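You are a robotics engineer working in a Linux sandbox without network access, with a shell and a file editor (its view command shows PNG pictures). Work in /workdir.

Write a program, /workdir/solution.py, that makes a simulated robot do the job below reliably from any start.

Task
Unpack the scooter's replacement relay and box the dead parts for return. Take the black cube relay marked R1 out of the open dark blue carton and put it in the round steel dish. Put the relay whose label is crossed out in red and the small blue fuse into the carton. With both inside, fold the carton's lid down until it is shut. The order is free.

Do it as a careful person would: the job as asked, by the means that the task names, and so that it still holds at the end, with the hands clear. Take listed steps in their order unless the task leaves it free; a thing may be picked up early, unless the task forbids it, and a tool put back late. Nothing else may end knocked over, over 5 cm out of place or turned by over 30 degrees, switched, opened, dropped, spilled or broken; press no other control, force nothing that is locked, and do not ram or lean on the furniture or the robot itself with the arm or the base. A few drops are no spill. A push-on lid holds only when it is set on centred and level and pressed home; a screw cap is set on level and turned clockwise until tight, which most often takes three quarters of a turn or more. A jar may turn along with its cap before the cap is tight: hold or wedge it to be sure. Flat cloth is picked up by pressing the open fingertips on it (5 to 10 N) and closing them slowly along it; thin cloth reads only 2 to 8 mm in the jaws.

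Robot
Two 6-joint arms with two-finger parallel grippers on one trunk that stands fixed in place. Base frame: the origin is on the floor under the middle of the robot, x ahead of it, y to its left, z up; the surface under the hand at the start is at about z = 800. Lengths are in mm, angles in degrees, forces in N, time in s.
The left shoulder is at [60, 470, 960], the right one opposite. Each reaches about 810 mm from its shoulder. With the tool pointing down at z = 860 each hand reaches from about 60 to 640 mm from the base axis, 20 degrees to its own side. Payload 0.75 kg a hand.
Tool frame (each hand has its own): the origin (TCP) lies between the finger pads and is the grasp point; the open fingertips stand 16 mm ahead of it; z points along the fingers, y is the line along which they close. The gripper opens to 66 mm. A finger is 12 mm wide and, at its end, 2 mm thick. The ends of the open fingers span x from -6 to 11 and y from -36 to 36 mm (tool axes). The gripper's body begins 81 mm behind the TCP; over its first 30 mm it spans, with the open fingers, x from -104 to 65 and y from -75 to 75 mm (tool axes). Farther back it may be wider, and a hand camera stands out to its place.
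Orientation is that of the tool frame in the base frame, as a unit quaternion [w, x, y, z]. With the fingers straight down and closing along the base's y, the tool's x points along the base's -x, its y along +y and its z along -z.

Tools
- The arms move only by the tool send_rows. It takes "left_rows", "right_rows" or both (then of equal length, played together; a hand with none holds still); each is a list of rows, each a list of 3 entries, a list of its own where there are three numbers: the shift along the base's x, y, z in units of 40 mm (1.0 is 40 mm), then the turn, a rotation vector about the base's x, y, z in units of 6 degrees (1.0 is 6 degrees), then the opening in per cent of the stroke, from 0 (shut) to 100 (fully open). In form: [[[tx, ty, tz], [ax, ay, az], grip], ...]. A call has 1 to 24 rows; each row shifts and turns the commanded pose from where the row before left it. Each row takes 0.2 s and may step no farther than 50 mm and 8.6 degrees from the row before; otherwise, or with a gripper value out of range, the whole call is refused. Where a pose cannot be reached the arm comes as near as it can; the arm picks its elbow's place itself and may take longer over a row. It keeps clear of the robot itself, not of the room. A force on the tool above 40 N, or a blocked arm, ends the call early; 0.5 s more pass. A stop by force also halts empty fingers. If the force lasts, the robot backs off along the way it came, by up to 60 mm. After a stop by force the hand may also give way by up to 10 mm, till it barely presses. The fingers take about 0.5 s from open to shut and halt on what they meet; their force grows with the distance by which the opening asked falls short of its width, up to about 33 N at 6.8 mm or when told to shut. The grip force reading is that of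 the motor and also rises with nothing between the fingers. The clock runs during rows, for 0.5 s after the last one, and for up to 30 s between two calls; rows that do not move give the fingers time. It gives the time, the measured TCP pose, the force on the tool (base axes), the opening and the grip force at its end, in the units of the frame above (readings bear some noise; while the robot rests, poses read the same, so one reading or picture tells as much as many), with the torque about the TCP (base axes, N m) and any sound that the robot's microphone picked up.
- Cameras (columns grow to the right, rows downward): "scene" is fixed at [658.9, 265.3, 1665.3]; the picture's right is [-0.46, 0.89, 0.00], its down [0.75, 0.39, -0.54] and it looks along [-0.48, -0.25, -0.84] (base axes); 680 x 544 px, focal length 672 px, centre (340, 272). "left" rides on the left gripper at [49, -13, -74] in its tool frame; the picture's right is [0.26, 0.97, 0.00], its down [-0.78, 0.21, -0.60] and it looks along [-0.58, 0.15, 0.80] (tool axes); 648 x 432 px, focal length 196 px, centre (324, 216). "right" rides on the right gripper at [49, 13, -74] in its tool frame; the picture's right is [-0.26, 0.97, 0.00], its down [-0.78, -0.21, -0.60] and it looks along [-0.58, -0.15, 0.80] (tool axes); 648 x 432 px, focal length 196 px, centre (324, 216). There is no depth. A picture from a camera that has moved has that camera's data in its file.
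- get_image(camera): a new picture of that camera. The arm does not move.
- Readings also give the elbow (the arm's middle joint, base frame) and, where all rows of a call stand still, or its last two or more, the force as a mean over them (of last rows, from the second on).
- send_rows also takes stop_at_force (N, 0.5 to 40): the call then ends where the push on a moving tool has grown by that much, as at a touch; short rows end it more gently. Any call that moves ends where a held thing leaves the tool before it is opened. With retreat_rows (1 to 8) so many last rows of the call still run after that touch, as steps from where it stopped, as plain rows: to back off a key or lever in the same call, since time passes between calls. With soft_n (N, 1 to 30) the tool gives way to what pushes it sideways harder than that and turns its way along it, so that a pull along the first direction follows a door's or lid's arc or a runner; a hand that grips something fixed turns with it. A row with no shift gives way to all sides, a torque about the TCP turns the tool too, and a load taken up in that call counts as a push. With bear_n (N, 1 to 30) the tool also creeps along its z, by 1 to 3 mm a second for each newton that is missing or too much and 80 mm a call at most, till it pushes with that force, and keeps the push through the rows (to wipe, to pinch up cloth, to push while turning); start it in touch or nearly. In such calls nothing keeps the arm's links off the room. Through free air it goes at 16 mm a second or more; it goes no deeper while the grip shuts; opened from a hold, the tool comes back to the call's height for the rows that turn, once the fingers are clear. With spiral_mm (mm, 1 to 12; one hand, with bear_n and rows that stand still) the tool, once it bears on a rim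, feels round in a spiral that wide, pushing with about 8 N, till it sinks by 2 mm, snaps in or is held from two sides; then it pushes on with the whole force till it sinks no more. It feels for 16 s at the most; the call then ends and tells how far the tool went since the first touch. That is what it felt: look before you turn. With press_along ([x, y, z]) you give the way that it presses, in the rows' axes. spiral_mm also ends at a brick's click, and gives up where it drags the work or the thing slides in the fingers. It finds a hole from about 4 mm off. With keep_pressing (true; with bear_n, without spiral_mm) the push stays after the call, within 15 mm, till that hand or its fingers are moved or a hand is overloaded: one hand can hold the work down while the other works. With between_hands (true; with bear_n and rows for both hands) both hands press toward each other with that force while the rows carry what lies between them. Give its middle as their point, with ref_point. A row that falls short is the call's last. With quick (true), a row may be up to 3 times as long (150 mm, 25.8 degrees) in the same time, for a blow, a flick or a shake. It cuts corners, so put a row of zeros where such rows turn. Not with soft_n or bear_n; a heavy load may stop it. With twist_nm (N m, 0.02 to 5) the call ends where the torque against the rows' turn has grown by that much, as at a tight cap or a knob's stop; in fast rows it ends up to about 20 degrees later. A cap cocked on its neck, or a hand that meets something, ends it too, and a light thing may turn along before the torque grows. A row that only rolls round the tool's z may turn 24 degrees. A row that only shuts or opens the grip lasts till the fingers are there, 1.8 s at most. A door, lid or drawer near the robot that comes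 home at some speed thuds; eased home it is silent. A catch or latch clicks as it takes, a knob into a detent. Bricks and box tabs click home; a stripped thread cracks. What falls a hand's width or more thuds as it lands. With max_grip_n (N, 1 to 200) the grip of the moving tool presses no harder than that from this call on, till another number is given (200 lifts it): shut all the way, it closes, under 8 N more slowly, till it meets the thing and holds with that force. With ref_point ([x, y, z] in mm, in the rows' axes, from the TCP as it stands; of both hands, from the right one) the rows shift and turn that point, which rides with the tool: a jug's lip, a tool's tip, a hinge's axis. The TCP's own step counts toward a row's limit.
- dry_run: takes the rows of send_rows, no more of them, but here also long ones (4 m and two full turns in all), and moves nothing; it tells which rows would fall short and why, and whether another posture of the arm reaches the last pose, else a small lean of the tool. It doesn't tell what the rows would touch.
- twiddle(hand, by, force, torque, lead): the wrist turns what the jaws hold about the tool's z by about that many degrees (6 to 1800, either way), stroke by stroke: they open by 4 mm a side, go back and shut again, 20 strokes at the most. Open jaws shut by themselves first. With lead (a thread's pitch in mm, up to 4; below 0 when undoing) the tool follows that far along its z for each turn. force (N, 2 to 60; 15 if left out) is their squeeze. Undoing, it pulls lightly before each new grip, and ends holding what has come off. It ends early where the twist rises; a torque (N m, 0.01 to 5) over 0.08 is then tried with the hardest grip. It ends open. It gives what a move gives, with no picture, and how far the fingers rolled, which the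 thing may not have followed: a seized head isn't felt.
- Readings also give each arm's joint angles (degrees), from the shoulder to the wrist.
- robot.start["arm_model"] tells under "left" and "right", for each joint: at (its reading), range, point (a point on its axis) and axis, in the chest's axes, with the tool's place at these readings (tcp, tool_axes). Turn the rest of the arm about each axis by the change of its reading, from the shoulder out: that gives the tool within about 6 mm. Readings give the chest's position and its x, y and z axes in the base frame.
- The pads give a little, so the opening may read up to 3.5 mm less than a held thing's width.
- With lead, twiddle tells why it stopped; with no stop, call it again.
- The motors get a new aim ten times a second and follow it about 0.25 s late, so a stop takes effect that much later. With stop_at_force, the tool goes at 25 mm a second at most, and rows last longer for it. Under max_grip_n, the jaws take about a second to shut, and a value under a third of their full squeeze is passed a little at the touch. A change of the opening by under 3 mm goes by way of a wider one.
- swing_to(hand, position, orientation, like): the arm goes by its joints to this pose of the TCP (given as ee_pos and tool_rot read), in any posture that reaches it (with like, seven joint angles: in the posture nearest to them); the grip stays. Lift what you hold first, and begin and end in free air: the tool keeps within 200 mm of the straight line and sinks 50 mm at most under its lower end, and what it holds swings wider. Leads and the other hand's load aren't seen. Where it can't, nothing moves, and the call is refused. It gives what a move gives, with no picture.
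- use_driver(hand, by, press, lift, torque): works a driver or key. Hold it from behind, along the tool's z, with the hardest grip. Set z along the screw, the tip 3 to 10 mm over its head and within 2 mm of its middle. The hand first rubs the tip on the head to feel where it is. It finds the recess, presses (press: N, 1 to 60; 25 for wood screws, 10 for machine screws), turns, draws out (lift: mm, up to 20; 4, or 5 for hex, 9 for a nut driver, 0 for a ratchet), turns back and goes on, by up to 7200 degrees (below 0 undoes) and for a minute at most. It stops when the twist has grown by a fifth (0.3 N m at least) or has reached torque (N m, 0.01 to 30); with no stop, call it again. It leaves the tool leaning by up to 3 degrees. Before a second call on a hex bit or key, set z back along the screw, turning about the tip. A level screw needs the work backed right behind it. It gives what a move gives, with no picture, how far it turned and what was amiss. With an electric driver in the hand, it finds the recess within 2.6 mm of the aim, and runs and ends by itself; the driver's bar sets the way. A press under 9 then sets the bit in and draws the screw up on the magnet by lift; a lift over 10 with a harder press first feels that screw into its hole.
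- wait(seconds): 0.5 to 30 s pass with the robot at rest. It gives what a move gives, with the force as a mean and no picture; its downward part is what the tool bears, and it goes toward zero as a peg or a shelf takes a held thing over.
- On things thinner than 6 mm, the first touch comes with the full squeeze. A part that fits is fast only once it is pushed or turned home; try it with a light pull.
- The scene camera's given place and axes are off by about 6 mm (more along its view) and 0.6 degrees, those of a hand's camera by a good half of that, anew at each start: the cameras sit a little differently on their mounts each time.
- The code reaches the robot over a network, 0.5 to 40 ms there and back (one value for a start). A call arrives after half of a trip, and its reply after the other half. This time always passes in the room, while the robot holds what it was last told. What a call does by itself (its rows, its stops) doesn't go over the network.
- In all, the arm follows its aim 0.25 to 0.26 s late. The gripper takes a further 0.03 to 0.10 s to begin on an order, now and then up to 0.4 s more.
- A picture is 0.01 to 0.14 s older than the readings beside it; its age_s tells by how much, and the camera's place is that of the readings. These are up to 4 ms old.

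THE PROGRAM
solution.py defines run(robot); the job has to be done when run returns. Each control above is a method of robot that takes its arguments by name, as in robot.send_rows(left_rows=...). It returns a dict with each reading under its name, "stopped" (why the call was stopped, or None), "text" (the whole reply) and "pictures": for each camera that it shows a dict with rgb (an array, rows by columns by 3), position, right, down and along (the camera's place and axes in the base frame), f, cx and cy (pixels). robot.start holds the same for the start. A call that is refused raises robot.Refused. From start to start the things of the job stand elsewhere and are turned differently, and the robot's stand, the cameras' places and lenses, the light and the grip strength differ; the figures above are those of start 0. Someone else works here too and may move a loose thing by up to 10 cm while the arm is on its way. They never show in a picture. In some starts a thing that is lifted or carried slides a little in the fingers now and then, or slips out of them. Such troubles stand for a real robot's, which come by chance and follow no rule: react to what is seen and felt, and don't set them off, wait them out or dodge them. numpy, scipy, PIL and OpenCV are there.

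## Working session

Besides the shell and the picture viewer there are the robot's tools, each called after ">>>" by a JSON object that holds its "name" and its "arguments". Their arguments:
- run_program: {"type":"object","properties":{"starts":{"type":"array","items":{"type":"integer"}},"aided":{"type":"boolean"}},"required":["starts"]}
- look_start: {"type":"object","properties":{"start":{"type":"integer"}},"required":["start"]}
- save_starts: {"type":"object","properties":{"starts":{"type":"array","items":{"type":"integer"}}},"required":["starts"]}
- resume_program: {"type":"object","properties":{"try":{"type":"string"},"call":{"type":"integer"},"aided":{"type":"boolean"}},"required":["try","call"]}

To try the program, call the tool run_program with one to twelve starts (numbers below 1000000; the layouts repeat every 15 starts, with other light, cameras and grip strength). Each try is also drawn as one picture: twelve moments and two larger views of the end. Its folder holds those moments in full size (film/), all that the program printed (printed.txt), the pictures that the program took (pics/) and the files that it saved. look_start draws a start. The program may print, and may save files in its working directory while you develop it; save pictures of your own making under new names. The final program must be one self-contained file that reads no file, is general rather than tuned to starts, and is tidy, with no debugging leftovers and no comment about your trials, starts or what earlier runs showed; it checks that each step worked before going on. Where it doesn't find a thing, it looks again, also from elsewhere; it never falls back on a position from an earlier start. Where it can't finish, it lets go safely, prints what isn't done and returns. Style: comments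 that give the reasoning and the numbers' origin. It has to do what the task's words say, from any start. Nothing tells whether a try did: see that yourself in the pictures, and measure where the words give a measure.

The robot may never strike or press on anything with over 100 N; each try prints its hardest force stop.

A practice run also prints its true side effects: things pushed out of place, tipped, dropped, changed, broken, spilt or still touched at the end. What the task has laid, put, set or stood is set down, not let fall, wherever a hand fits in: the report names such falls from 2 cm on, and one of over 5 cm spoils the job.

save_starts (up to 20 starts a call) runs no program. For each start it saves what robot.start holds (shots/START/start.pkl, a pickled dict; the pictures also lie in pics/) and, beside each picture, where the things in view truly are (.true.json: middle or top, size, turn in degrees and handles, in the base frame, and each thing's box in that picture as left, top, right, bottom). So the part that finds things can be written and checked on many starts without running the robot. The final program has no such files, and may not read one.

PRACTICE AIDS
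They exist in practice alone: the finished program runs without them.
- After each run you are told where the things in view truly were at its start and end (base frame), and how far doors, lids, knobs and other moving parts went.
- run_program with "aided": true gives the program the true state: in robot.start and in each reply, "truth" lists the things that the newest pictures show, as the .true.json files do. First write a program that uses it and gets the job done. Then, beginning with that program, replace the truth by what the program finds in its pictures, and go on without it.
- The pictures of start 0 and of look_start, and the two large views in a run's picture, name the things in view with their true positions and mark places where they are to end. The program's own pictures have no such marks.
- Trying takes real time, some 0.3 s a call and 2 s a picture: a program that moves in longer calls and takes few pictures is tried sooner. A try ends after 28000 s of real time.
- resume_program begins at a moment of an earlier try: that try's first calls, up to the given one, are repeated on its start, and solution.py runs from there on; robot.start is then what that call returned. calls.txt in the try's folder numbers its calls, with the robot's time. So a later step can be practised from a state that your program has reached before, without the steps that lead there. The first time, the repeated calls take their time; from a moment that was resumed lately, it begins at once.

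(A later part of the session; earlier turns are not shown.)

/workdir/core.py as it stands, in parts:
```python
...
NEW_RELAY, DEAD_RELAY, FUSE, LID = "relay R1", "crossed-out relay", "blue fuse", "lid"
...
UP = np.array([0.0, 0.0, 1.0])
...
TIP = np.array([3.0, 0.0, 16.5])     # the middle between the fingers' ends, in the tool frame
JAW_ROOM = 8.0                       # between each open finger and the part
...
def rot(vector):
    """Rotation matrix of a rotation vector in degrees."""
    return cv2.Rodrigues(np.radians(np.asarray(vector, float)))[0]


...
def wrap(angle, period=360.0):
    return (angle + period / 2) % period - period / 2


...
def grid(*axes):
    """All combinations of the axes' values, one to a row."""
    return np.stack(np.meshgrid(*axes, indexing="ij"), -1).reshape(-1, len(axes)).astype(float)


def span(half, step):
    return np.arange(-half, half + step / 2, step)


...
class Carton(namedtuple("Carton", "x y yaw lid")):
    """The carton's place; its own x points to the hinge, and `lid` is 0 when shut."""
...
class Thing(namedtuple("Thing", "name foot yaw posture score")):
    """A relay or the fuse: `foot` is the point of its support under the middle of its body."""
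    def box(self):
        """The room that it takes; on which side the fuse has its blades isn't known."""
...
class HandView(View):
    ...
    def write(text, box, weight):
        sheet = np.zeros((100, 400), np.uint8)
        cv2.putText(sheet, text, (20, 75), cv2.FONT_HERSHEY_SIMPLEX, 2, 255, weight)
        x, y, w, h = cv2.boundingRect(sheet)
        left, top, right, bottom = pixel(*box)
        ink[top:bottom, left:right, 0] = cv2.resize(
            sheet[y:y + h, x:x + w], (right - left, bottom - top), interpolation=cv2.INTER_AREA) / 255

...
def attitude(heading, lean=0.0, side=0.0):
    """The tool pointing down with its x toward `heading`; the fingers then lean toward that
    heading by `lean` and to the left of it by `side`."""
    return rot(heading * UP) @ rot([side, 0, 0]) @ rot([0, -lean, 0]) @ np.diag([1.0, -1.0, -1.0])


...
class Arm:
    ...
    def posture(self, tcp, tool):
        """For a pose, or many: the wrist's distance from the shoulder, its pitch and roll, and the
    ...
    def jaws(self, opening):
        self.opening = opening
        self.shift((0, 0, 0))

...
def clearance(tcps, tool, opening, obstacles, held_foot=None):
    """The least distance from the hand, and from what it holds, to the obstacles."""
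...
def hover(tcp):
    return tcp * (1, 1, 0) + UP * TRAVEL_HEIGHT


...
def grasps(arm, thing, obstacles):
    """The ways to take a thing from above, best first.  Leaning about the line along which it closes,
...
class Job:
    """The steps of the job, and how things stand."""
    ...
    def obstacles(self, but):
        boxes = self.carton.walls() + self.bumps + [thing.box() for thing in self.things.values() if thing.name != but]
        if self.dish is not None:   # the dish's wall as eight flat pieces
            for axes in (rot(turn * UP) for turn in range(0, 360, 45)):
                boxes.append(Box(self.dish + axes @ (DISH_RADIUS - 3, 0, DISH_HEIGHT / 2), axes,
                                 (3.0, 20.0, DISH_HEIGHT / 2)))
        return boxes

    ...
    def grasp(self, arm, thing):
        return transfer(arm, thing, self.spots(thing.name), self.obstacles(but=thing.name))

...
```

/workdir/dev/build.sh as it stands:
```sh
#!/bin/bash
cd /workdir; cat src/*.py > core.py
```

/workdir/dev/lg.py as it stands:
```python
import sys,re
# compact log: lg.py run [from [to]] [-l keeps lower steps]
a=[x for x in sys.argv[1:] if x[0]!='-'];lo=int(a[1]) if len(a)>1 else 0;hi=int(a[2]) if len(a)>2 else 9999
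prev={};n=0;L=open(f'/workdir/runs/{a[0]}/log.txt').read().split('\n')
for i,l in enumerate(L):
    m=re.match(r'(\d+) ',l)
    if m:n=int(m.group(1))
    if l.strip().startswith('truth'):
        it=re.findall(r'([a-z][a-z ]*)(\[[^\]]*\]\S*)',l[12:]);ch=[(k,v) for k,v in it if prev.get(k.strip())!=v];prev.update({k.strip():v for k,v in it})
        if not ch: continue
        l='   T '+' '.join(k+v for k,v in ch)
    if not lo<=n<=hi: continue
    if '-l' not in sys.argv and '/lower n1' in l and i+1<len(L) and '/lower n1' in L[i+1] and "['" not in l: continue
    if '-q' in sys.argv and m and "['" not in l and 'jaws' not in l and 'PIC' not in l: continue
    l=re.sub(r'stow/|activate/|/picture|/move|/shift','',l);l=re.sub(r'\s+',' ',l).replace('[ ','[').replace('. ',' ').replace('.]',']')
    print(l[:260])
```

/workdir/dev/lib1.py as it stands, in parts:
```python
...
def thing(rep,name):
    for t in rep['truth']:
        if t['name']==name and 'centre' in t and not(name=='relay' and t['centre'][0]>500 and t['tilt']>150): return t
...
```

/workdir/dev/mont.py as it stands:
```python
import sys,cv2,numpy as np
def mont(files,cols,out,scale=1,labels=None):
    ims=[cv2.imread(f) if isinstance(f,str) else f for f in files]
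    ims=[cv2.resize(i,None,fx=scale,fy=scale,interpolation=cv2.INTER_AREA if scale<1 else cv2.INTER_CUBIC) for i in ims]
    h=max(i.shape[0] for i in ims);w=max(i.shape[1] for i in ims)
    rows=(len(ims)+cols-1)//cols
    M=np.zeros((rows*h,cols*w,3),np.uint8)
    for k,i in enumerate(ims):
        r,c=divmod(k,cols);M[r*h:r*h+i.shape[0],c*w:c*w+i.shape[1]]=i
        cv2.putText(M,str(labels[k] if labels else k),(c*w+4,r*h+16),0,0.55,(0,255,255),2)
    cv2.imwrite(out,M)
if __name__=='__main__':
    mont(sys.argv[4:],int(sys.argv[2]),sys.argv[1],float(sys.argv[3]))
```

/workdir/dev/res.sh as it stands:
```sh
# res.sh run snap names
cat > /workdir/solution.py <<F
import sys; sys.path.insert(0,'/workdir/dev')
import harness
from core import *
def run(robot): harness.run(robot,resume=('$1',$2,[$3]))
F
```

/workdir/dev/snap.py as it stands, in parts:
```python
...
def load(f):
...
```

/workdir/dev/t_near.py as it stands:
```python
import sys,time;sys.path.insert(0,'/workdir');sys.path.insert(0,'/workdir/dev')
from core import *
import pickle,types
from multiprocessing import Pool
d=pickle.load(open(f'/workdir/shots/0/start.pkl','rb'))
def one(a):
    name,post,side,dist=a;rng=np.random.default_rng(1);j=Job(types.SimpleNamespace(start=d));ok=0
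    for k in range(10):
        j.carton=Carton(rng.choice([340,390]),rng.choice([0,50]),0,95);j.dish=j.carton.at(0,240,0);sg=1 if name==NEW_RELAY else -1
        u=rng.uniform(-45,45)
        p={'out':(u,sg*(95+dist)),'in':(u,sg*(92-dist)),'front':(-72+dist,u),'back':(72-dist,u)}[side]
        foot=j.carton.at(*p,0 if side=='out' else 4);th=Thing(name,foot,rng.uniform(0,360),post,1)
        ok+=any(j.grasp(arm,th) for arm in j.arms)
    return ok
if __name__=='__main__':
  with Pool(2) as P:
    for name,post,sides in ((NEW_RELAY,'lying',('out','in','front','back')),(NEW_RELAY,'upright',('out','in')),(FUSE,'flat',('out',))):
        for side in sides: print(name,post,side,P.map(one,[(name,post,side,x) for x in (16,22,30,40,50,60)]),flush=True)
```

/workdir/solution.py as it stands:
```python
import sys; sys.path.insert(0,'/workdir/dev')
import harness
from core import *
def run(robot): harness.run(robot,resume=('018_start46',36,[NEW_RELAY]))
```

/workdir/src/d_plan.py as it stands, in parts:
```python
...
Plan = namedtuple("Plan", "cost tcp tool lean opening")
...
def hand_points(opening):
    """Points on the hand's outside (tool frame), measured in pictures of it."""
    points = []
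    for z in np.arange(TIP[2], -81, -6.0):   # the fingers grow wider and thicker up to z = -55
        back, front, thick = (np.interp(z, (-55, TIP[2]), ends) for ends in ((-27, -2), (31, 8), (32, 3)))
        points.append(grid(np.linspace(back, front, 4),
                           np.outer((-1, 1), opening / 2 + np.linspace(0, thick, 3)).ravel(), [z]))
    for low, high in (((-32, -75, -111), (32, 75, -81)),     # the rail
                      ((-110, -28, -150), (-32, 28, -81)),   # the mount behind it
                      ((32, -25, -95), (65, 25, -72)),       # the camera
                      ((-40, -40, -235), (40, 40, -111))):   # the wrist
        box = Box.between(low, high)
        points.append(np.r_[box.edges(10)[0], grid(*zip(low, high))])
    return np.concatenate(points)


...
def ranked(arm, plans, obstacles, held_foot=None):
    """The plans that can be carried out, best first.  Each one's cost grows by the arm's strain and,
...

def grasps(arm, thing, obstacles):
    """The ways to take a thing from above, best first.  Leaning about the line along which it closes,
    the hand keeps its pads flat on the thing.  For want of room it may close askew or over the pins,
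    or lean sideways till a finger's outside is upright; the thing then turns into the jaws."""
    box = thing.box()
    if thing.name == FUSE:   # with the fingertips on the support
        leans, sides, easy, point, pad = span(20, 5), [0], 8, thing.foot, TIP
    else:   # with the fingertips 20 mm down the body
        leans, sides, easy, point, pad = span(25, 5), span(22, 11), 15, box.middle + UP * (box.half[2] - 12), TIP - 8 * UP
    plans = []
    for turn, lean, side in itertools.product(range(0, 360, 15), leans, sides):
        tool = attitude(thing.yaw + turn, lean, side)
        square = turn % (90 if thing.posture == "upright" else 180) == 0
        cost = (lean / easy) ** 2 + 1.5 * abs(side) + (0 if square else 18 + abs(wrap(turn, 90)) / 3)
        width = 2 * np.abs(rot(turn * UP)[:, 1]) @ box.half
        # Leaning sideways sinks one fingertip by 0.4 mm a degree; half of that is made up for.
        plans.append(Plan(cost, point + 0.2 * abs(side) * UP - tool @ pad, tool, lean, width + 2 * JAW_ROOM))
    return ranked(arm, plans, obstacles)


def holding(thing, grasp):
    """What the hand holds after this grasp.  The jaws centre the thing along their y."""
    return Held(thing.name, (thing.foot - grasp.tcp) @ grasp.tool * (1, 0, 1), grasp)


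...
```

```bash
cd /workdir && python dev/lg.py 019_start46 0 110 | cut -c1-200 | head -100
```

```text
1 PIC scene find/search/overview/scene
 T relay[324 71 818]165.0/90 steel d[339 273 812]136.0/0 crossed[296 -262 820]140.0/0 blown f[297 -180 802]-90.0/87 control[340 0 836]-90.0/0 carton [422 0 949]95.0/
 seen relay R[323.5 72.9 804 ]160 lying 0.87 blue fu[299.1 -181.2 800 ]177 flat 0.84 crossed[300.9 -263.4 800 ]140 upright 0.84 dish [341 271 800] carton [344.6 -0.2 0.4 95.2] (157, 0)
 plan left relay R1 c50.2 lean5 side0 turn-165 open56
 plan left relay R1 c50.2 lean5 side0 turn-165 open56
2 t52 l pick/travel n13 d[105.5 -239.9 -132 ] p[325 78 935.1] h-3 F[-7.9, 14.3, -2.0] w55.9 g0.0 r492 
3 PIC left pick/see/look
 seen crossed[301.9 -263.9 800 ]138 upright 0.85 relay R[324.5 72.5 804 ]161 lying 0.90 dish [342 273.5 800 ] carton [343.4 -1.2 -0.4 95.2] (32, 0)
 plan left relay R1 c47.6 lean5 side0 turn-165 open56
4 t54 l pick n1 d[1 -7 4.9] p[324.8 69.5 939.9] h-5 F[-8.8, 14.8, -2.3] w55.9 g0.0 r501 
11 t60 l pick/lower n1 d[-0.9 -0.5 -11.8] p[326.9 72.3 860.8] h-4 F[2.0, -3.1, 6.3] w55.9 g0.1 r478 
12 PIC left pick/see/look
 seen relay R[324.6 72.2 804 ]162 lying 0.88 dish [342 273.5 800 ] carton [343.4 -1.2 -0.4 95.2] (15, 0)
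13 t61 l pick n1 d[-0.8 -1.6 0 ] p[324.9 74.2 857 ] h-3 F[-8.4, 14.9, 0.5] w55.9 g0.1 r478 
14 t62 l pick n1 d[1.2 -3.5 3.8] p[324.9 71.8 858.4] h-3 F[-8.8, 14.7, 0.5] w55.9 g0.1 r480 
15 t63 l pick n1 d[1.2 -1.1 2.5] p[326 69.7 860.4] h-3 F[-5.4, 9.4, -0.8] w55.9 g0.0 r481 
22 t68 l pick/lower n1 d[0 0 -2.5] p[325.5 69.3 829.7] h-3 F[0.9, -3.0, 6.0] w55.9 g0.0 r474 
23 t74 l pick/jaws n1 d[0 0 0] p[325.7 70.6 827.4] h-3 F[-1.6, 0.8, 4.9] w32.9 g24.0 r475 
24 t74 l pick/jaws n1 d[0 0 0] p[325.7 70.6 827.4] h-3 F[-2.0, 2.1, 4.5] w32.9 g24.3 r475 
25 t76 l pick/rise n6 d[0 0 117.6] p[323 73.7 921.1] h-3 F[-0.4, 0.0, -9.3] w32.8 g24.0 r502 
26 t77 l pick/rise n1 d[0 0 23.9] p[323.7 72.8 943.9] h-3 F[-0.6, 0.9, -9.1] w32.9 g24.6 r511 
27 PIC scene put/scene
 T relay[319 73 935]112.0/89 control[333 -6 950]-94.0/3 carton [416 -16 1061]95.4/
28 t80 l put/travel n7 d[19.4 200.7 -3.9] p[345.5 267.4 958.7] h0 F[11.7, -9.6, 0.3] w32.9 g23.9 r386 
29 t81 l put/travel n1 d[-2.4 6.1 -18.7] p[343 275 945.5] h0 F[5.7, -6.0, 2.7] w32.9 g23.8 r374 
30 PIC left put/look
 T relay[339 274 936]-35.0/91 control[356 198 955]-90.0/2 carton [436 199 1070]95.4/
31 PIC scene put/look/track_carton/scene
 T relay[339 275 936]-35.0/91 carton [436 199 1069]95.4/
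 seen dish None carton [469.8 278.8 12.6 95.2] (12, 33)
Setback: the dish is not where it was.
32 t84 l search/view_from/travel n5 d[92.1 21.7 14.5] p[430.2 298.5 958.2] h30 F[-13.4, 6.7, -3.4] w32.9 g24.2 r436 
33 PIC left search/look
 T relay[428 298 948]40.0/96 control[480 239 966]-61.0/6 carton [542 271 1087]95.4/
34 PIC scene search/look/track_carton/scene
 seen dish None carton [554.3 307.4 17.1 95.2] (5, 51)
35 t88 l search/view_from/travel n13 d[96.9 63.3 1.8] p[529.4 363.1 957.3] h116 F[-21.9, 6.2, -5.1] w32.9 g23.6 r546 
36 PIC left search/look
 T relay[527 365 947]139.0/96 control[590 413 963]26.0/7 carton [565 478 1084]95.4/
37 PIC scene search/look/track_carton/scene
 T control[590 414 963]26.0/7
 seen dish None carton [588 -283.1 -3.5 95.2] (2, 6)
38 t93 l search/view_from/travel n18 d[-90.5 -294.9 22.7] p[441.7 70.6 979.8] h-0 F[-16.0, 21.4, -9.7] w32.9 g24.3 r568 
39 PIC left search/look
 T relay[438 69 971]-21.0/95 control[453 -8 992]-91.0/5 carton [526 -5 1111]95.4/
40 PIC scene search/look/track_carton/scene
 T carton [526 -6 1111]95.4/
 seen dish None carton [588 -283.1 -3.5 95.2] (25, 11)
41 t97 l search/view_from/travel n8 d[28.9 65.4 10.2] p[469 131.8 989.9] h50 F[-21.8, 20.1, -9.9] w32.9 g23.7 r582 
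42 PIC left search/look
 T relay[467 132 981]70.0/95 control[536 94 997]-41.0/6 carton [586 145 1117]95.4/
43 PIC scene search/look/track_carton/scene
 seen dish [342.5 273.8 800 ] carton [565.8 104.8 -43.8 95.2] (4, 15)
44 PIC scene put/scene
 T relay[467 133 981]70.0/95 control[536 95 997]-41.0/6 carton [586 146 1117]95.4/
45 t101 l put/travel n7 d[-125.7 142.8 -49.9] p[346.1 272.6 937.4] h46 F[10.6, -9.9, -0.7] w32.9 g23.9 r391 
46 PIC left put/look
 T relay[343 273 927]109.0/91 control[411 232 943]-44.0/2 carton [469 287 1057]95.5/
47 PIC scene put/look/track_carton/scene
 T relay[343 273 927]110.0/91 control[410 232 943]-45.0/2
 seen dish None carton [467.4 297.5 -58.1 95.2] (0, 21)
Setback: the dish is not where it was.
48 t105 l search/view_from/travel n11 d[263.9 172.3 42.6] p[606 448 983.8] h42 F[-24.8, 2.0, -8.2] w32.9 g24.0 r562 
49 PIC left search/look
 T relay[605 447 974]27.0/95 control[668 400 995]-49.0/6 carton [719 449 1115]95.5/
50 PIC scene search/look/track_carton/scene
 T relay[606 447 974]26.0/95 carton [720 449 1115]95.5/
 seen dish None carton [595.8 -356.5 6 95.2] (0, 2)
51 t109 l search/park/travel n14 d[-386 -138 86.2] p[225.3 306.9 1074.5] h90 F[9.9, -7.5, 3.9] w32.9 g23.5 r395 
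52 PIC right search/calibrate
 T relay[223 308 1065]-126.0/86 control[300 326 1078]-1.0/5 carton [306 415 1185]95.5/
53 PIC scene search/calibrate/scene
 T relay[222 308 1065]-126.0/86
54 t113 r search/calibrate/view_from/travel n11 d[314.3 -58 -73 ] p[529.3 -371.1 998.6] h-33 F[-17.9, -2.5, -6.6] w65.9 g0.0 r540 
55 PIC right search/calibrate
 T relay[222 308 1064]-128.0/86 control[299 326 1077]-1.0/5 carton [305 415 1184]95.5/
56 t115 r search/calibrate/view_from/travel n6 d[-16.6 128.7 1.4] p[516.4 -243.9 999.1] h-73 F[-19.3, -10.3, -6.9] w65.9 g0.1 r563 
57 PIC right search/calibrate
 T relay[221 308 1064]-128.0/86 control[299 327 1077]-1.0/5 carton [305 416 1184]95.5/
58 t117 r search/calibrate/view_from/travel n8 d[22 47.3 -49.1] p[538.6 -197.8 952.5] h-26 F[4.0, 1.8, 5.2] w65.9 g0.0 r561 
59 PIC right search/calibrate
 T relay[221 308 1064]-129.0/86 carton [305 416 1184]95.6/
 calib right [0 -0.1 -0.1 0.1 0 1.1 0.1 0 0.1 0.2 -0.3 0.2] [-0.2 0.4 0.4 -5 -4.2 2.6] [562 -175.9 -6.8 95.2]
Setback: the pictures of the carton don't agree.
60 t121 r search/park/travel n12 d[-318.5 -114.1 116.2] p[224.6 -304 1070.3] h-89 F[7.9, 5.9, 4.2] w65.9 g0.1 r390 
61 PIC right search/calibrate
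 T control[298 327 1077]-1.0/5
62 PIC scene search/calibrate/scene
63 t125 r search/calibrate/view_from/travel n9 d[216.6 9.1 -69.9] p[434.4 -295.3 1000.3] h-20 F[-12.0, -5.1, -3.1] w65.9 g0.1 r477 
64 PIC right search/calibrate
 T relay[220 309 1064]-129.0/86 carton [304 416 1184]95.6/
65 t127 r search/calibrate/view_from/travel n6 d[44 113.4 -0.3] p[479.8 -184 996.2] h-65 F[-17.3, -11.8, -6.8] w65.9 g0.0 r563 
66 PIC right search/calibrate
67 t129 r search/calibrate/view_from/travel n8 d[35.7 26.6 -46.2] p[515.5 -155.1 952.6] h-21 F[-1.5, -1.8, 4.0] w65.9 g0.1 r561 
68 PIC right search/calibrate
 T carton [304 416 1184]95.7/
 calib right [0.2 -0 -0.1 1.1 -0.5 -1.7 0.1 -0.1 0.1 0.4 -0.1 0.5] [-0.2 0.4 0.4 -5 -4.2 2.6] [567.6 -137.9 -36.7 92.7]
Setback: the pictures of the carton don't agree.
69 t133 r search/park/travel n12 d[-295.5 -155.4 117.1] p[225.3 -308.9 1070.7] h-89 F[7.5, 6.0, 4.1] w65.9 g0.0 r390 
70 PIC right search/calibrate
```

View /workdir/runs/019_start46/film.png

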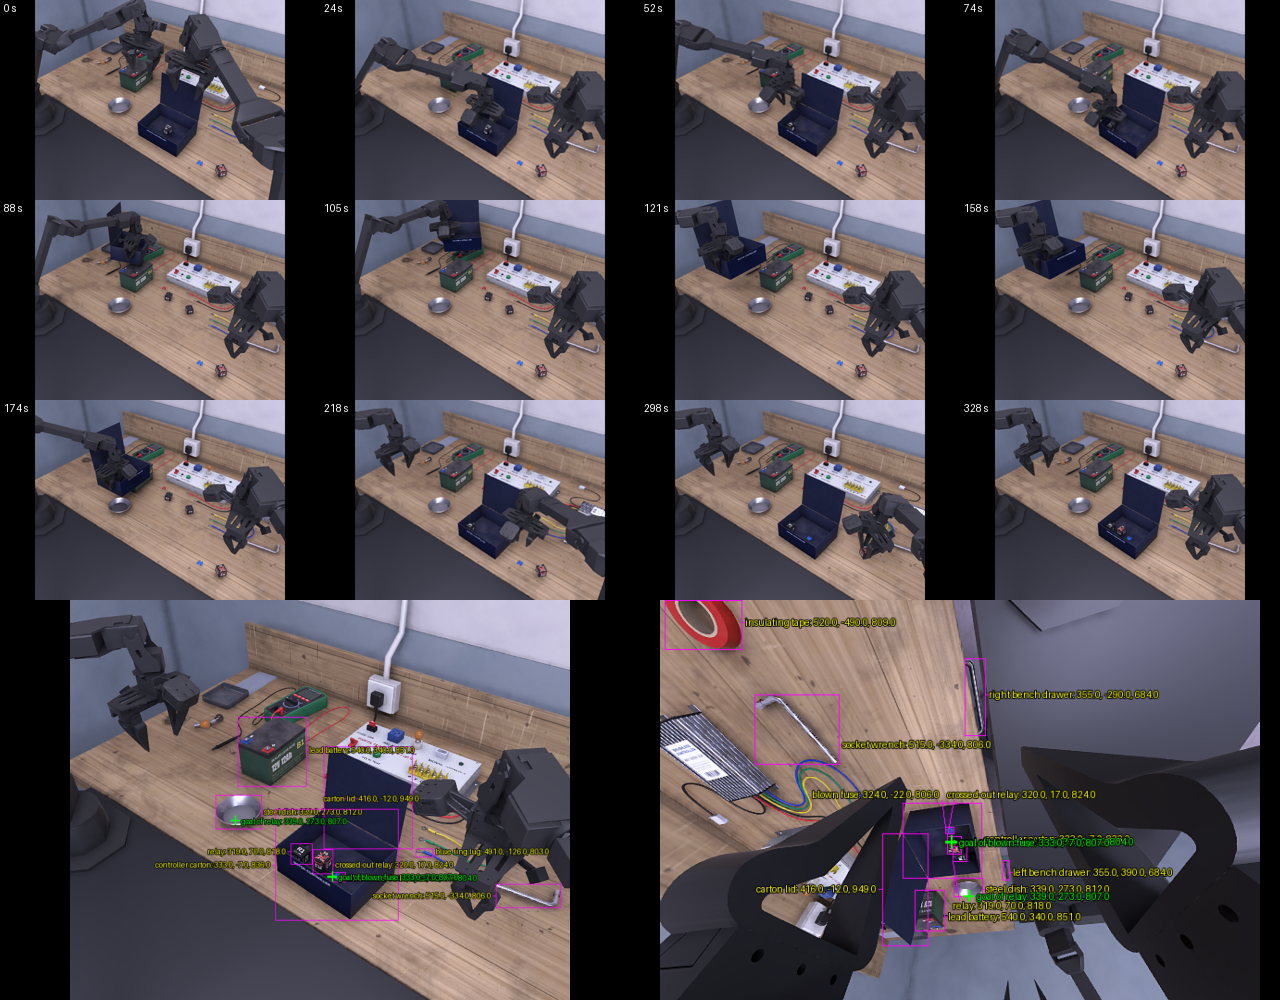

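```bash
cd /workdir && python - <<'E'
p='src/d_plan.py';s=open(p).read()
s=s.replace('''    """Points on the hand's outside (tool frame), measured in pictures of it."""
    points = []
''','''    """Points on the hand's outside (tool frame), measured in pictures of it, and across the gap
    between the fingertips: no wall may come in there along with the part."""
    points = [TIP + grid((-5, 5), span(opening / 2, 4), [0])]
''')
open(p,'w').write(s)
E
bash dev/build.sh; sed -i 's/(16,22,30,40,50,60)/(18,22,26,30,40,50)/' dev/t_near.py; time OMP_NUM_THREADS=1 python dev/t_near.py
```

```text
relay R1 lying out [10, 10, 10, 10, 10, 10]
relay R1 lying in [2, 4, 6, 7, 9, 10]
relay R1 lying front [9, 10, 10, 10, 10, 10]
relay R1 lying back [1, 5, 5, 8, 10, 10]
relay R1 upright out [10, 10, 10, 10, 10, 10]
relay R1 upright in [8, 8, 9, 9, 10, 10]
blue fuse flat out [10, 10, 10, 10, 10, 10]
real	3m35.842s
user	6m47.641s
sys	0m0.753s
```

>>> {"name": "resume_program", "arguments": {"try": "018_start46", "call": 36, "aided": true}}

```text
start 46: the program ran to its end; ended at 235 s after 145 calls; force stops 0; side effects: relay held was dropped, not set down; relay was let fall 10 cm into its place; picture: runs/020_start46/film.png
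truly, at the start (base frame, mm): relay middle [340.0, 0.0, 824.0], turned -90.0 degrees; steel dish middle [339.0, 273.0, 812.0], turned 136.0 degrees; crossed-out relay middle [296.0, -262.0, 820.0], turned 140.0 degrees; controller carton top [340.0, 0.0, 804.0], turned -90.0 degrees; blown fuse middle [297.0, -180.0, 802.0], turned -90.0 degrees; controller carton middle [340.0, 0.0, 836.0], turned -90.0 degrees; carton lid middle [422.0, 0.0, 949.0], turned to 95.0 degrees (shut 0.0, open 170.0); blue ring lug middle [491.0, -126.0, 803.0], turned -85.0 degrees; relay middle [530.0, 130.0, 820.0], turned -76.0 degrees; green ring lug middle [525.0, -114.0, 803.0], turned -89.0 degrees; yellow ring lug middle [559.0, -102.0, 803.0], turned -93.0 degrees
truly, at the end (base frame, mm): relay middle [324.0, 70.0, 818.0], turned 177.0 degrees; steel dish middle [339.0, 273.0, 812.0], turned 136.0 degrees; crossed-out relay middle [310.0, 10.0, 824.0], turned 180.0 degrees; controller carton top [340.0, -1.0, 804.0], turned -90.0 degrees; blown fuse middle [332.0, -30.0, 806.0], turned -90.0 degrees; controller carton middle [340.0, -1.0, 836.0], turned -90.0 degrees; carton lid middle [421.0, -1.0, 949.0], turned to 95.0 degrees (shut 0.0, open 170.0); lead battery middle [540.0, 340.0, 851.0], turned 2.0 degrees; socket wrench middle [515.0, -334.0, 806.0], turned -81.0 degrees; right bench drawer middle [355.0, -290.0, 684.0], slid to 0.0 (shut 0.0, open 320.0); left bench drawer middle [355.0, 390.0, 684.0], slid to 0.0 (shut 0.0, open 320.0); blue ring lug middle [491.0, -126.0, 803.0], turned -85.0 degrees; insulating tape middle [520.0, -490.0, 809.0], turned -90.0 degrees; relay middle [530.0, 130.0, 820.0], turned -76.0 degrees
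truly, parts that move: carton lid turns from 0 (shut) to 170 (open) degrees: 95 at the start, 95 to 95 on the way, 95 at the end; left bench drawer slides from 0 (shut) to 320 (open) mm: 0 at the start, 0 to 0 on the way, 0 at the end; right bench drawer slides from 0 (shut) to 320 (open) mm: 0 at the start, 0 to 0 on the way, 0 at the end; relay test button slides from 0 (shut) to 4 (open) mm: -0 at the start, -0 to -0 on the way, -0 at the end; tester power switch turns from -16 (shut) to 16 (open) degrees: -16 at the start, -16 to -16 on the way, -16 at the end
Setback: neither hand can get at the relay R1.
Setback: neither hand can get at the relay R1.
Setback: neither hand can get at the relay R1.
Setback: neither hand can get at the relay R1.
Setback: neither hand can get at the relay R1.
Setback: neither hand can get at the relay R1.
Setback: neither hand can get at the relay R1.
Setback: neither hand can get at the relay R1.
The blue fuse is in its place.
The crossed-out relay is in its place.
Not done: the relay R1 is not in its place.
Not done: the lid is not shut.
calls 145 pics 29 cpu 57
```

```bash
cd /workdir/dev && cat > t1.py <<'E'
from snap import *
import types
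d=pickle.load(open(f'/workdir/shots/0/start.pkl','rb'))
j=Job(types.SimpleNamespace(start=d));j.carton=Carton(344.6,-.2,.4,95);j.dish=np.array([341,271,800.])
th=Thing(NEW_RELAY,np.array([324.5,72.5,804]),161,'lying',1);box=th.box();ob=j.obstacles(NEW_RELAY)
for turn in (90,105,120,270,285,300):
  for lean in (-35,-25,-20,-15,15,20,25,35):
    tool=attitude(th.yaw+turn,lean,0);tcp=box.middle+UP*(box.half[2]-12)-tool@(TIP-8*UP);op=2*np.abs(rot(turn*UP)[:,1])@box.half+16
    r=[clearance(np.linspace(tcp,hover(tcp),4),tool,op,[b]) for b in ob[:5]]
    if r[3]>1: print(turn,lean,round(op),np.array(r),np.array(j.arms[0].posture(tcp,tool)),np.array(j.arms[0].posture(hover(tcp),tool)))
E
python t1.py
```

```text
90 -35 56 [ 0.  37.3 50.8  2.5 28.7] [ 561.2   97.4 -139.   -65.6] [ 578.3  111.8 -132.4  -65.6]
90 -25 56 [ 0.  34.1 62.6  1.4 23.4] [ 540.    86.4 -138.2  -63.3] [ 561.2  101.7 -133.3  -63.3]
105 -35 62 [ 0.  18.1 51.3  9.7 18.9] [ 579.6  106.4 -148.7  -63.1] [ 596.2  122.8 -142.5  -63.1]
105 -25 62 [ 0.  24.  63.5 10.5 17.8] [ 554.    92.6 -149.3  -61.4] [ 574.7  108.5 -145.4  -61.4]
105 -20 62 [ 0.  26.5 72.  10.  17.2] [ 540.6   86.  -148.9  -60.5] [ 563.1  102.1 -145.7  -60.5]
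105 -15 62 [ 0.  26.8 80.7  5.6 16.5] [ 526.9   79.6 -147.9  -59.4] [ 550.9   95.8 -145.5  -59.4]
120 -35 65 [ 2.   5.2 50.1  5.9  0.2] [ 592.4  114.1 -159.8  -60.4] [ 608.7  136.2 -153.4  -60.4]
120 -25 65 [ 0.8 12.9 62.3  6.7  4.3] [ 563.8   97.2 -161.1  -59.4] [ 584.1  113.9 -158.5  -59.4]
120 -20 65 [ 0.  14.1 70.7  3.8  5.9] [ 548.7   89.6 -161.   -58.8] [ 570.8  106.  -158.9  -58.8]
270 25 56 [ 0.  34.4 12.7  2.6 25. ] [543.6  87.   41.6 -63.7] [564.9 102.7  46.6 -63.7]
270 35 56 [ 0.  37.5  0.8  2.5 30. ] [564.6  98.   40.9 -65.9] [581.8 112.9  47.8 -65.9]
285 15 62 [ 0.  26.7 29.5  7.  16.8] [531.4  80.3  31.9 -59.8] [555.5  96.8  34.3 -59.8]
285 20 62 [ 0.  26.4 21.2 11.  17.4] [545.1  86.7  31.  -60.8] [567.6 103.2  34.2 -60.8]
285 25 62 [ 0.  22.5 11.9 10.5 18. ] [558.4  93.4  30.6 -61.7] [579.1 109.8  34.6 -61.7]
285 35 62 [ 0.  17.8  0.   9.7 18.9] [583.6 107.5  31.4 -63.4] [600.3 125.1  38.3 -63.4]
300 20 65 [ 0.2 13.8 20.3  5.2  4.7] [553.7  90.5  19.  -59. ] [575.9 107.4  21.  -59. ]
300 25 65 [ 1.  12.6 11.3  6.7  3.1] [568.7  98.2  18.9 -59.6] [589.1 115.6  21.6 -59.6]
300 35 65 [1.4 1.7 0.  5.9 0. ] [596.9 116.   20.4 -60.6] [613.2 136.1  26.3 -60.6]
```

```bash
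cd /workdir/dev && cat > t1.py <<'E'
from snap import *
import types
d=pickle.load(open(f'/workdir/shots/0/start.pkl','rb'))
j=Job(types.SimpleNamespace(start=d));j.carton=Carton(344.6,-.2,.4,95);j.dish=np.array([341,271,800.])
th=Thing(NEW_RELAY,np.array([324.5,72.5,804]),161,'lying',1);box=th.box();ob=j.obstacles(NEW_RELAY)
for turn in (105,285):
  for lean in (-20,20):
   for side in (-22,-11,-5,0,5,11,22):
    tool=attitude(th.yaw+turn,lean,side);tcp=box.middle+UP*(box.half[2]-12+.2*abs(side))-tool@(TIP-8*UP);op=2*np.abs(rot(turn*UP)[:,1])@box.half+16
    r=[clearance(np.linspace(tcp,hover(tcp),4),tool,op,[b]) for b in ob[:5]]
    if r[3]>1: print(turn,lean,side,round(op),np.array(r),np.array(j.arms[0].posture(tcp,tool)),np.array(j.arms[0].posture(hover(tcp),tool)))
print([ (round(g.cost),g.lean) for g in grasps(j.arms[0],th,ob)], j.grasp(j.arms[0],th))
E
python t1.py
```

```text
105 -20 -22 62 [17.1  0.  67.1 11.   0. ] [ 583.5  108.2 -136.7  -54.4] [ 601.6  127.1 -138.   -54.4]
105 -20 -11 62 [ 5.4  9.8 69.7 10.9  0. ] [ 562.    96.1 -141.6  -57.3] [ 582.8  112.7 -140.5  -57.3]
105 -20 -5 62 [ 0.1 19.6 71.1 10.4  8.6] [ 550.3   90.3 -145.3  -59. ] [ 572.1  106.7 -143.1  -59. ]
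105 -20 0 62 [ 0.  26.5 72.  10.  17.2] [ 540.6   86.  -148.9  -60.5] [ 563.1  102.1 -145.7  -60.5]
105 -20 5 62 [ 0.  32.4 73.5  9.7 26.4] [ 531.4   82.3 -152.8  -62. ] [ 554.    97.9 -148.7  -62. ]
105 -20 11 62 [ 0.  39.6 75.   9.5 36.6] [ 520.8   78.5 -158.   -63.9] [ 543.1   93.4 -152.8  -63.9]
105 -20 22 62 [ 0.  50.9 74.9  9.4 52.9] [ 502.8   73.2 -169.   -67.5] [ 523.7   86.7 -161.6  -67.5]
285 20 -22 62 [ 0.  50.9 23.3 10.5 52.9] [508.   73.9  11.1 -67.7] [528.9  87.6  18.6 -67.7]
285 20 -11 62 [ 0.  39.5 24.  10.8 36.5] [525.6  79.2  21.9 -64.2] [548.   94.4  27.2 -64.2]
285 20 -5 62 [ 0.  32.3 23.  11.  26.5] [536.   83.   27.1 -62.3] [558.7  98.9  31.2 -62.3]
285 20 0 62 [ 0.  26.4 21.2 11.  17.4] [545.1  86.7  31.  -60.8] [567.6 103.2  34.2 -60.8]
285 20 5 62 [ 0.  18.2 20.1 10.9  9.1] [554.5  91.1  34.5 -59.3] [576.4 107.9  36.7 -59.3]
285 20 11 62 [ 5.   8.3 18.7 10.9  0. ] [566.1  96.9  38.1 -57.6] [586.9 114.1  39.2 -57.6]
285 20 22 62 [16.8  0.  16.  11.   0. ] [587.2 109.3  42.8 -54.8] [605.3 131.2  41.1 -54.8]
[] None
```

```bash
cd /workdir && python - <<'E'
p='src/d_plan.py';s=open(p).read()
old=s[s.index("def grasps(arm"):s.index("def holding(")]
new='''def grasps(arm, thing, obstacles):
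    """The ways to take a thing from above, best first.  Leaning about the line along which it closes,
    the hand keeps its pads flat on the thing.  For want of room it may close askew or over the pins,
    or lean sideways till a finger's outside is upright; the thing then turns into the jaws."""
    box = thing.box()
    if thing.name == FUSE:   # with the fingertips on the support
        leans, sides, easy, point, pad = span(20, 5), [0], 8, thing.foot, TIP
    else:   # with the fingertips 20 mm down the body
        leans, sides, easy, point, pad = span(25, 5), span(21, 7), 15, box.middle + UP * (box.half[2] - 12), TIP - 8 * UP
    plans = []
    for turn, lean, side in itertools.product(range(0, 360, 15), leans, sides):
        tool = attitude(thing.yaw + turn, lean, side)
        square = turn % (90 if thing.posture == "upright" else 180) == 0
        cost = (lean / easy) ** 2 + (12 + abs(side) / 2 if side else 0) + (0 if square else 18 + abs(wrap(turn, 90)) / 3)
        width = 2 * np.abs(rot(turn * UP)[:, 1]) @ box.half
        # Leaning sideways, it stays 5 mm higher, for one of the fingertips then sinks by up to 8 mm.
        tcp = point + (5 * UP if side else 0) - tool @ pad
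        plans.append(Plan(cost, tcp, tool, lean, width + (2 if square else 1.3) * JAW_ROOM))
    return ranked(arm, plans, obstacles)


'''
s=s.replace(old,new);open(p,'w').write(s)
E
bash dev/build.sh; sed -i "s/((NEW_RELAY,'lying',('out','in','front','back')),(NEW_RELAY,'upright',('out','in')),(FUSE,'flat',('out',)))/((NEW_RELAY,'lying',('in','back')),)/" dev/t_near.py;  time OMP_NUM_THREADS=1 python dev/t_near.py; cd dev; python t1.py | tail -1
```

```text
relay R1 lying in [6, 8, 9, 9, 10, 10]
relay R1 lying back [2, 3, 6, 9, 10, 10]
       [ 0.2, -0.1, -1. ]]), lean=np.float64(10.0), opening=np.float64(56.44805101404507))
real	1m20.236s
user	2m27.026s
sys	0m0.262s
```

>>> {"name": "resume_program", "arguments": {"try": "018_start46", "call": 36, "aided": true}}

```text
start 46: the program ran to its end; ended at 245 s after 201 calls; force stops 0; side effects: none; picture: runs/021_start46/film.png
truly, at the start (base frame, mm): relay middle [340.0, 0.0, 824.0], turned -90.0 degrees; steel dish middle [339.0, 273.0, 812.0], turned 136.0 degrees; crossed-out relay middle [296.0, -262.0, 820.0], turned 140.0 degrees; controller carton top [340.0, 0.0, 804.0], turned -90.0 degrees; blown fuse middle [297.0, -180.0, 802.0], turned -90.0 degrees; controller carton middle [340.0, 0.0, 836.0], turned -90.0 degrees; carton lid middle [422.0, 0.0, 949.0], turned to 95.0 degrees (shut 0.0, open 170.0); blue ring lug middle [491.0, -126.0, 803.0], turned -85.0 degrees; relay middle [530.0, 130.0, 820.0], turned -76.0 degrees; green ring lug middle [525.0, -114.0, 803.0], turned -89.0 degrees; yellow ring lug middle [559.0, -102.0, 803.0], turned -93.0 degrees
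truly, at the end (base frame, mm): relay middle [338.0, 270.0, 818.0], turned 168.0 degrees; steel dish middle [339.0, 273.0, 812.0], turned 136.0 degrees; controller carton middle [337.0, 3.0, 836.0], turned -91.0 degrees; carton lid middle [337.0, 3.0, 874.0], turned to -0.0 degrees (shut 0.0, open 170.0); socket wrench middle [515.0, -334.0, 806.0], turned -81.0 degrees; lead battery middle [540.0, 340.0, 851.0], turned 2.0 degrees; right bench drawer middle [355.0, -290.0, 684.0], slid to 0.0 (shut 0.0, open 320.0); left bench drawer middle [355.0, 390.0, 684.0], slid to 0.0 (shut 0.0, open 320.0); blue ring lug middle [491.0, -126.0, 803.0], turned -85.0 degrees; red bench probe middle [528.0, 404.0, 805.0], turned -174.0 degrees; insulating tape middle [520.0, -490.0, 809.0], turned -90.0 degrees; relay middle [530.0, 130.0, 820.0], turned -76.0 degrees
truly, parts that move: carton lid turns from 0 (shut) to 170 (open) degrees: 95 at the start, -0 to 95.1 on the way, -0 at the end; left bench drawer slides from 0 (shut) to 320 (open) mm: 0 at the start, 0 to 0 on the way, 0 at the end; right bench drawer slides from 0 (shut) to 320 (open) mm: 0 at the start, 0 to 0 on the way, 0 at the end; relay test button slides from 0 (shut) to 4 (open) mm: -0 at the start, -0 to -0 on the way, -0 at the end; tester power switch turns from -16 (shut) to 16 (open) degrees: -16 at the start, -16 to -16 on the way, -16 at the end
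The relay R1 is in its place.
The blue fuse is in its place.
The crossed-out relay is in its place.
The lid is shut.
calls 201 pics 26 cpu 34
```

```bash
cd /workdir && python dev/lg.py 021_start46 0 70 | cut -c1-180 | head -60; bash dev/res.sh 018_start45 131 FUSE
```

```text
1 PIC scene find/search/overview/scene
 T relay[324 71 818]165.0/90 steel d[339 273 812]136.0/0 crossed[296 -262 820]140.0/0 blown f[297 -180 802]-90.0/87 control[340 0 836]-90.0/0 carton [422 0 949]95.0/
 seen relay R[323.5 72.9 804 ]160 lying 0.87 blue fu[299.1 -181.2 800 ]177 flat 0.84 crossed[300.9 -263.4 800 ]140 upright 0.84 dish [341 271 800] carton [344.6 -0.2 0.4 95.2] (156
 plan left relay R1 c60.3 lean10 side-7 turn-75 open56
 plan left relay R1 c60.3 lean10 side-7 turn-75 open56
2 t53 l pick/travel n10 d[109.8 -244.7 -132 ] p[327.7 71.7 936.7] h84 F[-10.5, 17.8, -3.2] w56.8 g0.0 r548 
3 PIC left pick/see/look
 seen crossed[302.3 -262.9 800 ]139 upright 0.81 relay R[324.5 72.2 804 ]161 lying 0.90 dish [341 271 800] carton [344.8 -1.4 0.3 95.2] (118, 0)
 plan left relay R1 c59.1 lean15 side-7 turn-75 open56
4 t57 l pick n1 d[2.5 -6.5 3.3] p[330.2 64.5 939.1] h84 F[-12.7, 20.6, -3.5] w56.8 g0.0 r569 
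11 t63 l pick/lower n1 d[-0.4 -0.2 -5.6] p[330.5 66.1 865.1] h84 F[2.5, -4.2, 5.2] w56.8 g0.1 r550 
12 PIC left pick/see/look
 seen relay R[324.1 72.2 804 ]161 lying 0.86 dish [341 271 800] carton [346.7 -0.9 0.2 95.2] (31, 0)
13 t64 l pick n1 d[-0.7 -0.9 0 ] p[329.7 66.1 861.5] h84 F[2.5, -2.1, 3.7] w56.8 g0.0 r549 
14 t65 l pick n1 d[0.1 -0.8 3.6] p[328.5 66.8 863.4] h84 F[-11.4, 19.7, -1.0] w56.8 g0.0 r550 
15 t66 l pick n1 d[1.3 -1.5 1.6] p[327.7 66.2 863.5] h84 F[-7.3, 11.6, 0.4] w56.8 g0.0 r550 
16 t67 l pick n1 d[2.1 -0.9 1.6] p[328.9 64.7 863.5] h84 F[-4.2, 6.6, 0.6] w56.8 g0.1 r550 
23 t72 l pick/lower n1 d[0 0 -2.5] p[329.9 66.1 833.4] h85 F[-2.7, 3.4, 4.4] w56.8 g0.0 r546 
24 t74 l pick/jaws n1 d[0 0 0] p[330 66.2 832.7] h85 F[-3.6, 6.3, 4.7] w44.2 g24.2 r546 
25 t74 l pick/jaws n1 d[0 0 0] p[330 66.2 832.6] h85 F[-3.9, 7.3, 4.8] w44.2 g24.2 r546 
26 t76 l pick/rise n6 d[0 0 112.4] p[328.3 68 920.7] h84 F[0.0, 0.9, -7.6] w44.2 g24.3 r569 
27 t77 l pick/rise n1 d[0 0 24.3] p[328.8 67.5 943.7] h84 F[-1.1, 0.1, -7.7] w44.2 g23.8 r576 
28 PIC scene put/scene
 T relay[324 73 930]125.0/88 control[340 6 836]-91.0/0 carton [421 5 949]95.1/
29 t79 l put/travel n7 d[12.2 197.9 -3.7] p[341.5 260.5 957.9] h91 F[11.1, -12.0, 0.3] w44.2 g23.4 r426 
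30 t80 l put/travel n1 d[-0.5 4.8 -17.9] p[339.9 266.8 947.2] h90 F[4.8, -5.6, 4.1] w44.2 g24.3 r416 
31 PIC left put/look
 T relay[337 272 932]-8.0/98
 seen dish [344 273.8 800 ] carton [345 5.9 -0.5 95.2] (69, 0)
32 t81 l put/set_down n1 d[4.1 1.4 -7.2] p[342.6 269.5 941.6] h90 F[-5.0, 2.1, 2.4] w44.2 g23.9 r415 
52 t96 l put/set_down/lower n1 d[0 0 -2.5] p[344.4 267.2 830.7] h90 F[0.6, -1.8, 24.0] w38.5 g24.0 r385 
53 t96 l put/set_down/lower n1 d[0 0 11.2] p[342.9 268.3 831.1] h90 F[-0.1, 1.6, 1.7] w38.5 g24.5 r386 
54 t98 l put/set_down/jaws n1 d[0 0 0] p[342.5 268.5 831.1] h90 F[1.7, -2.2, 0.6] w60.5 g0.0 r386 
55 t99 l put/set_down/rise n6 d[0 0 113.9] p[340.7 268.8 932.6] h89 F[0.7, 1.0, -9.2] w60.5 g0.1 r419 
56 t100 l put/set_down/rise n1 d[0 0 12.4] p[340.9 268.5 944.7] h89 F[0.1, 0.0, -8.1] w60.5 g0.1 r424 
57 PIC left put/look
 T relay[338 270 818]168.0/90
 seen relay R[336.9 270.1 803 ]181 lying 0.90 dish [345 271.8 800 ] carton [345 4.7 -0.7 95.2] (54, 0)
The relay R1 is in its place.
 plan right blue fuse c1.5 lean0 side0 turn180 open35
58 t103 l park/travel n6 d[-120.9 41.5 125.3] p[225.6 305.8 1082.3] h90 F[8.8, -7.3, 5.5] w65.9 g0.2 r395 
59 t104 l park/travel n1 d[-5.6 4.2 -12.3] p[217.1 310.1 1071.7] h90 F[7.5, -9.3, 6.3] w65.9 g0.2 r384 
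60 PIC right calibrate
61 PIC scene calibrate/scene
62 t107 r calibrate/view_from/travel n13 d[119.5 114.4 -79.6] p[330.4 -195.7 1002.1] h-0 F[-9.3, -7.9, -3.2] w65.9 g0.0 r445 
63 PIC right calibrate
64 t109 r calibrate/view_from/travel n6 d[-26.9 132.7 -2.1] p[306.3 -66.7 1001.1] h-40 F[-8.6, -14.6, -5.2] w65.9 g0.1 r538 
65 PIC right calibrate
66 t111 r calibrate/view_from/travel n8 d[13.1 48.5 -51.1] p[320.2 -16 950.5] h3 F[2.4, 1.6, 5.5] w65.9 g0.0 r527 
67 PIC right calibrate
 seen blue fu[299.1 -181.2 800 ]177 flat 0.84 crossed[300.8 -263.3 800 ]140 upright 0.84 relay R[337 272.7 803 ]180 lying 0.89 dish [341.5 272.8 800 ] carton [344.9 6.6 -1.6 94.6] 
 seen blue fu[298.3 -181.9 800 ]178 flat 0.90 relay R[340.5 270.1 803 ]179 lying 0.87 dish [347 270.8 800 ] carton [344.9 6.6 -1.6 94.6] (67, 0)
 calib right [-1.4 -0.2 -0.9 3.5 0.5 0.6 0.2 0.2 0.2 0 0.3 -0 ] [-0.2 0.4 0.4 -5 -4.2 2.6] [344.9 6.6 -1.6 94.6]
 plan right blue fuse c0.4 lean0 side0 turn-180 open35
68 t115 r pick/travel n6 d[-30.3 -164.5 -6.3] p[294.1 -175 932.1] h-2 F[8.1, 11.7, -0.4] w35.0 g0.1 r417 
69 PIC right pick/see/look
 seen crossed[299.4 -262.9 800 ]140 upright 0.89 blue fu[298.5 -179.8 800 ]179 flat 0.84 dish [347 270.8 800 ] carton [345.5 6.9 -1.7 94.6] (40, 0)
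 plan right blue fuse c0.3 lean0 side0 turn180 open35
70 t116 r pick n1 d[1.4 -4.7 7.9] p[295.3 -180.2 939.4] h-2 F[8.9, 11.4, -0.4] w35.0 g0.0 r414 
```

>>> {"name": "resume_program", "arguments": {"try": "018_start45", "call": 131, "aided": true}}

```text
start 45: the program ran to its end; ended at 282 s after 155 calls; force stops 0; side effects: none; picture: runs/022_start45/film.png
truly, at the start (base frame, mm): relay middle [340.0, 50.0, 824.0], turned -90.0 degrees; steel dish middle [387.0, 262.0, 812.0], turned -74.0 degrees; crossed-out relay middle [336.0, -81.0, 820.0], turned 23.0 degrees; controller carton top [340.0, 50.0, 804.0], turned -90.0 degrees; blown fuse middle [297.0, -130.0, 802.0], turned -90.0 degrees; controller carton middle [340.0, 50.0, 836.0], turned -90.0 degrees; carton lid middle [422.0, 50.0, 949.0], turned to 95.0 degrees (shut 0.0, open 170.0); blue ring lug middle [491.0, -76.0, 803.0], turned -85.0 degrees; green ring lug middle [525.0, -64.0, 803.0], turned -89.0 degrees; relay middle [530.0, 180.0, 820.0], turned -76.0 degrees; yellow ring lug middle [559.0, -52.0, 803.0], turned -93.0 degrees; socket wrench middle [515.0, -284.0, 806.0], turned -81.0 degrees; blue phase wire middle [573.0, -179.0, 804.0]
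truly, at the end (base frame, mm): relay middle [386.0, 264.0, 824.0], turned -91.0 degrees; steel dish middle [385.0, 263.0, 812.0], turned -74.0 degrees; controller carton middle [338.0, 58.0, 836.0], turned -90.0 degrees; carton lid middle [338.0, 58.0, 874.0], turned to -0.0 degrees (shut 0.0, open 170.0); socket wrench middle [515.0, -284.0, 806.0], turned -81.0 degrees; lead battery middle [540.0, 390.0, 851.0], turned 2.0 degrees; right bench drawer middle [355.0, -240.0, 684.0], slid to 0.0 (shut 0.0, open 320.0); insulating tape middle [520.0, -440.0, 809.0], turned -90.0 degrees; relay middle [530.0, 180.0, 820.0], turned -76.0 degrees; left bench drawer middle [355.0, 440.0, 684.0], slid to 0.0 (shut 0.0, open 320.0); red bench probe middle [528.0, 454.0, 805.0], turned -174.0 degrees
truly, parts that move: carton lid turns from 0 (shut) to 170 (open) degrees: 95 at the start, -0 to 95.1 on the way, -0 at the end; left bench drawer slides from 0 (shut) to 320 (open) mm: 0 at the start, 0 to 0 on the way, 0 at the end; right bench drawer slides from 0 (shut) to 320 (open) mm: 0 at the start, 0 to 0 on the way, 0 at the end; tester power switch turns from -16 (shut) to 16 (open) degrees: -16 at the start, -16 to -16 on the way, -16 at the end; relay test button slides from 0 (shut) to 4 (open) mm: -0 at the start, -0 to -0 on the way, -0 at the end
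The relay R1 is in its place.
The blue fuse is in its place.
The crossed-out relay is in its place.
The lid is shut.
calls 155 pics 17 cpu 19
```

```bash
cd /workdir && python dev/lg.py 021_start46 40 53 -l | cut -c1-180; cat dev/fz.py
```

```text
40 t87 l put/set_down/lower n1 d[-0.3 -0.4 -10 ] p[344.6 268.8 863.6] h90 F[1.7, -1.8, 6.7] w44.1 g24.1 r393 
41 t88 l put/set_down/lower n1 d[-0.3 -0.3 -8.6] p[345.3 268.5 854.9] h90 F[1.3, -1.3, 6.0] w44.1 g23.0 r391 
42 t88 l put/set_down/lower n1 d[-0.8 -0.2 -5.6] p[344.9 268.4 849.1] h90 F[2.4, -1.0, 5.4] w44.1 g23.2 r390 
43 t89 l put/set_down/lower n1 d[-0.5 -0.1 -3.6] p[344 268.2 845.7] h90 F[3.4, -1.7, 6.1] w44.1 g24.2 r389 
44 t90 l put/set_down/lower n1 d[0 0 -2.5] p[343.8 267.7 843.1] h90 F[1.7, -1.0, 6.1] w44.1 g23.6 r388 
45 t90 l put/set_down/lower n1 d[0 0 -2.5] p[343.3 267.3 840.7] h90 F[1.2, -0.6, 6.2] w44.1 g23.0 r388 
46 t91 l put/set_down/lower n1 d[0 0 -2.5] p[343.1 267.4 838.1] h90 F[2.3, -3.1, 4.9] w44.1 g23.9 r387 
47 t92 l put/set_down/lower n1 d[0 0 -2.5] p[343.1 267.2 835.7] h90 F[2.5, -0.2, 7.6] w44.1 g23.7 r387 
48 t93 l put/set_down/lower n1 d[0 0 -2.5] p[343.8 267.2 834.8] h90 F[1.7, -0.2, 7.0] w42.1 g11.5 r387 
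49 t94 l put/set_down/lower n1 d[0 0 -2.5] p[344 267.2 833.3] h90 F[0.9, -0.6, 11.6] w38.6 g23.6 r387 
50 t94 l put/set_down/lower n1 d[0 0 -2.5] p[344.2 267.6 831.5] h90 F[0.6, -1.5, 12.6] w38.6 g24.5 r386 
51 t95 l put/set_down/lower n1 d[0 0 -2.5] p[344.5 267.4 831.1] h90 F[-1.6, 1.2, 15.2] w38.5 g24.0 r386 
52 t96 l put/set_down/lower n1 d[0 0 -2.5] p[344.4 267.2 830.7] h90 F[0.6, -1.8, 24.0] w38.5 g24.0 r385 
53 t96 l put/set_down/lower n1 d[0 0 11.2] p[342.9 268.3 831.1] h90 F[-0.1, 1.6, 1.7] w38.5 g24.5 r386 
import re,glob,numpy as np,sys
np.set_printoptions(precision=1,suppress=True,linewidth=200)
def parse(f):
    R=[]
    for l in open(f):
        m=re.match(r'(\d+) t(\d+) (\w) (\S*) n(\d+) d\[(.*?)\] p\[(.*?)\] h(\S+) F\[(.*?)\] w(\S+) g(\S+) r(\d+)',l)
        if m:
            g=m.groups();R.append(dict(n=int(g[0]),side=g[2],where=g[3],rows=int(g[4]),d=np.array(g[5].split(),float),p=np.array(g[6].split(),float),F=np.array(g[8].split(','),float),w=float(g[9]),r=float(g[11])))
    return R
if __name__=='__main__':
  for f in sorted(glob.glob('/workdir/runs/01*/log.txt')):
    R=parse(f);out=[]
    for s in 'lr':
        fr=[b['F'][2] for a,b in zip(R,R[1:]) if b['side']==s==a['side'] and 'lower' in b['where'] and b['d'][2]<0 and a['p'][2]-b['p'][2]>0.7*-b['d'][2] and 'lid' not in b['where']]
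        al=[b['F'][2] for b in R if b['side']==s and b['p'][2]>900 and 'lid' not in b['where']]
        if fr: out.append(f"{s}: slide {np.percentile(fr,[10,50,90,100])} all-high max {max(al):.1f}")
    print(f.split('/')[-2],*out)
```

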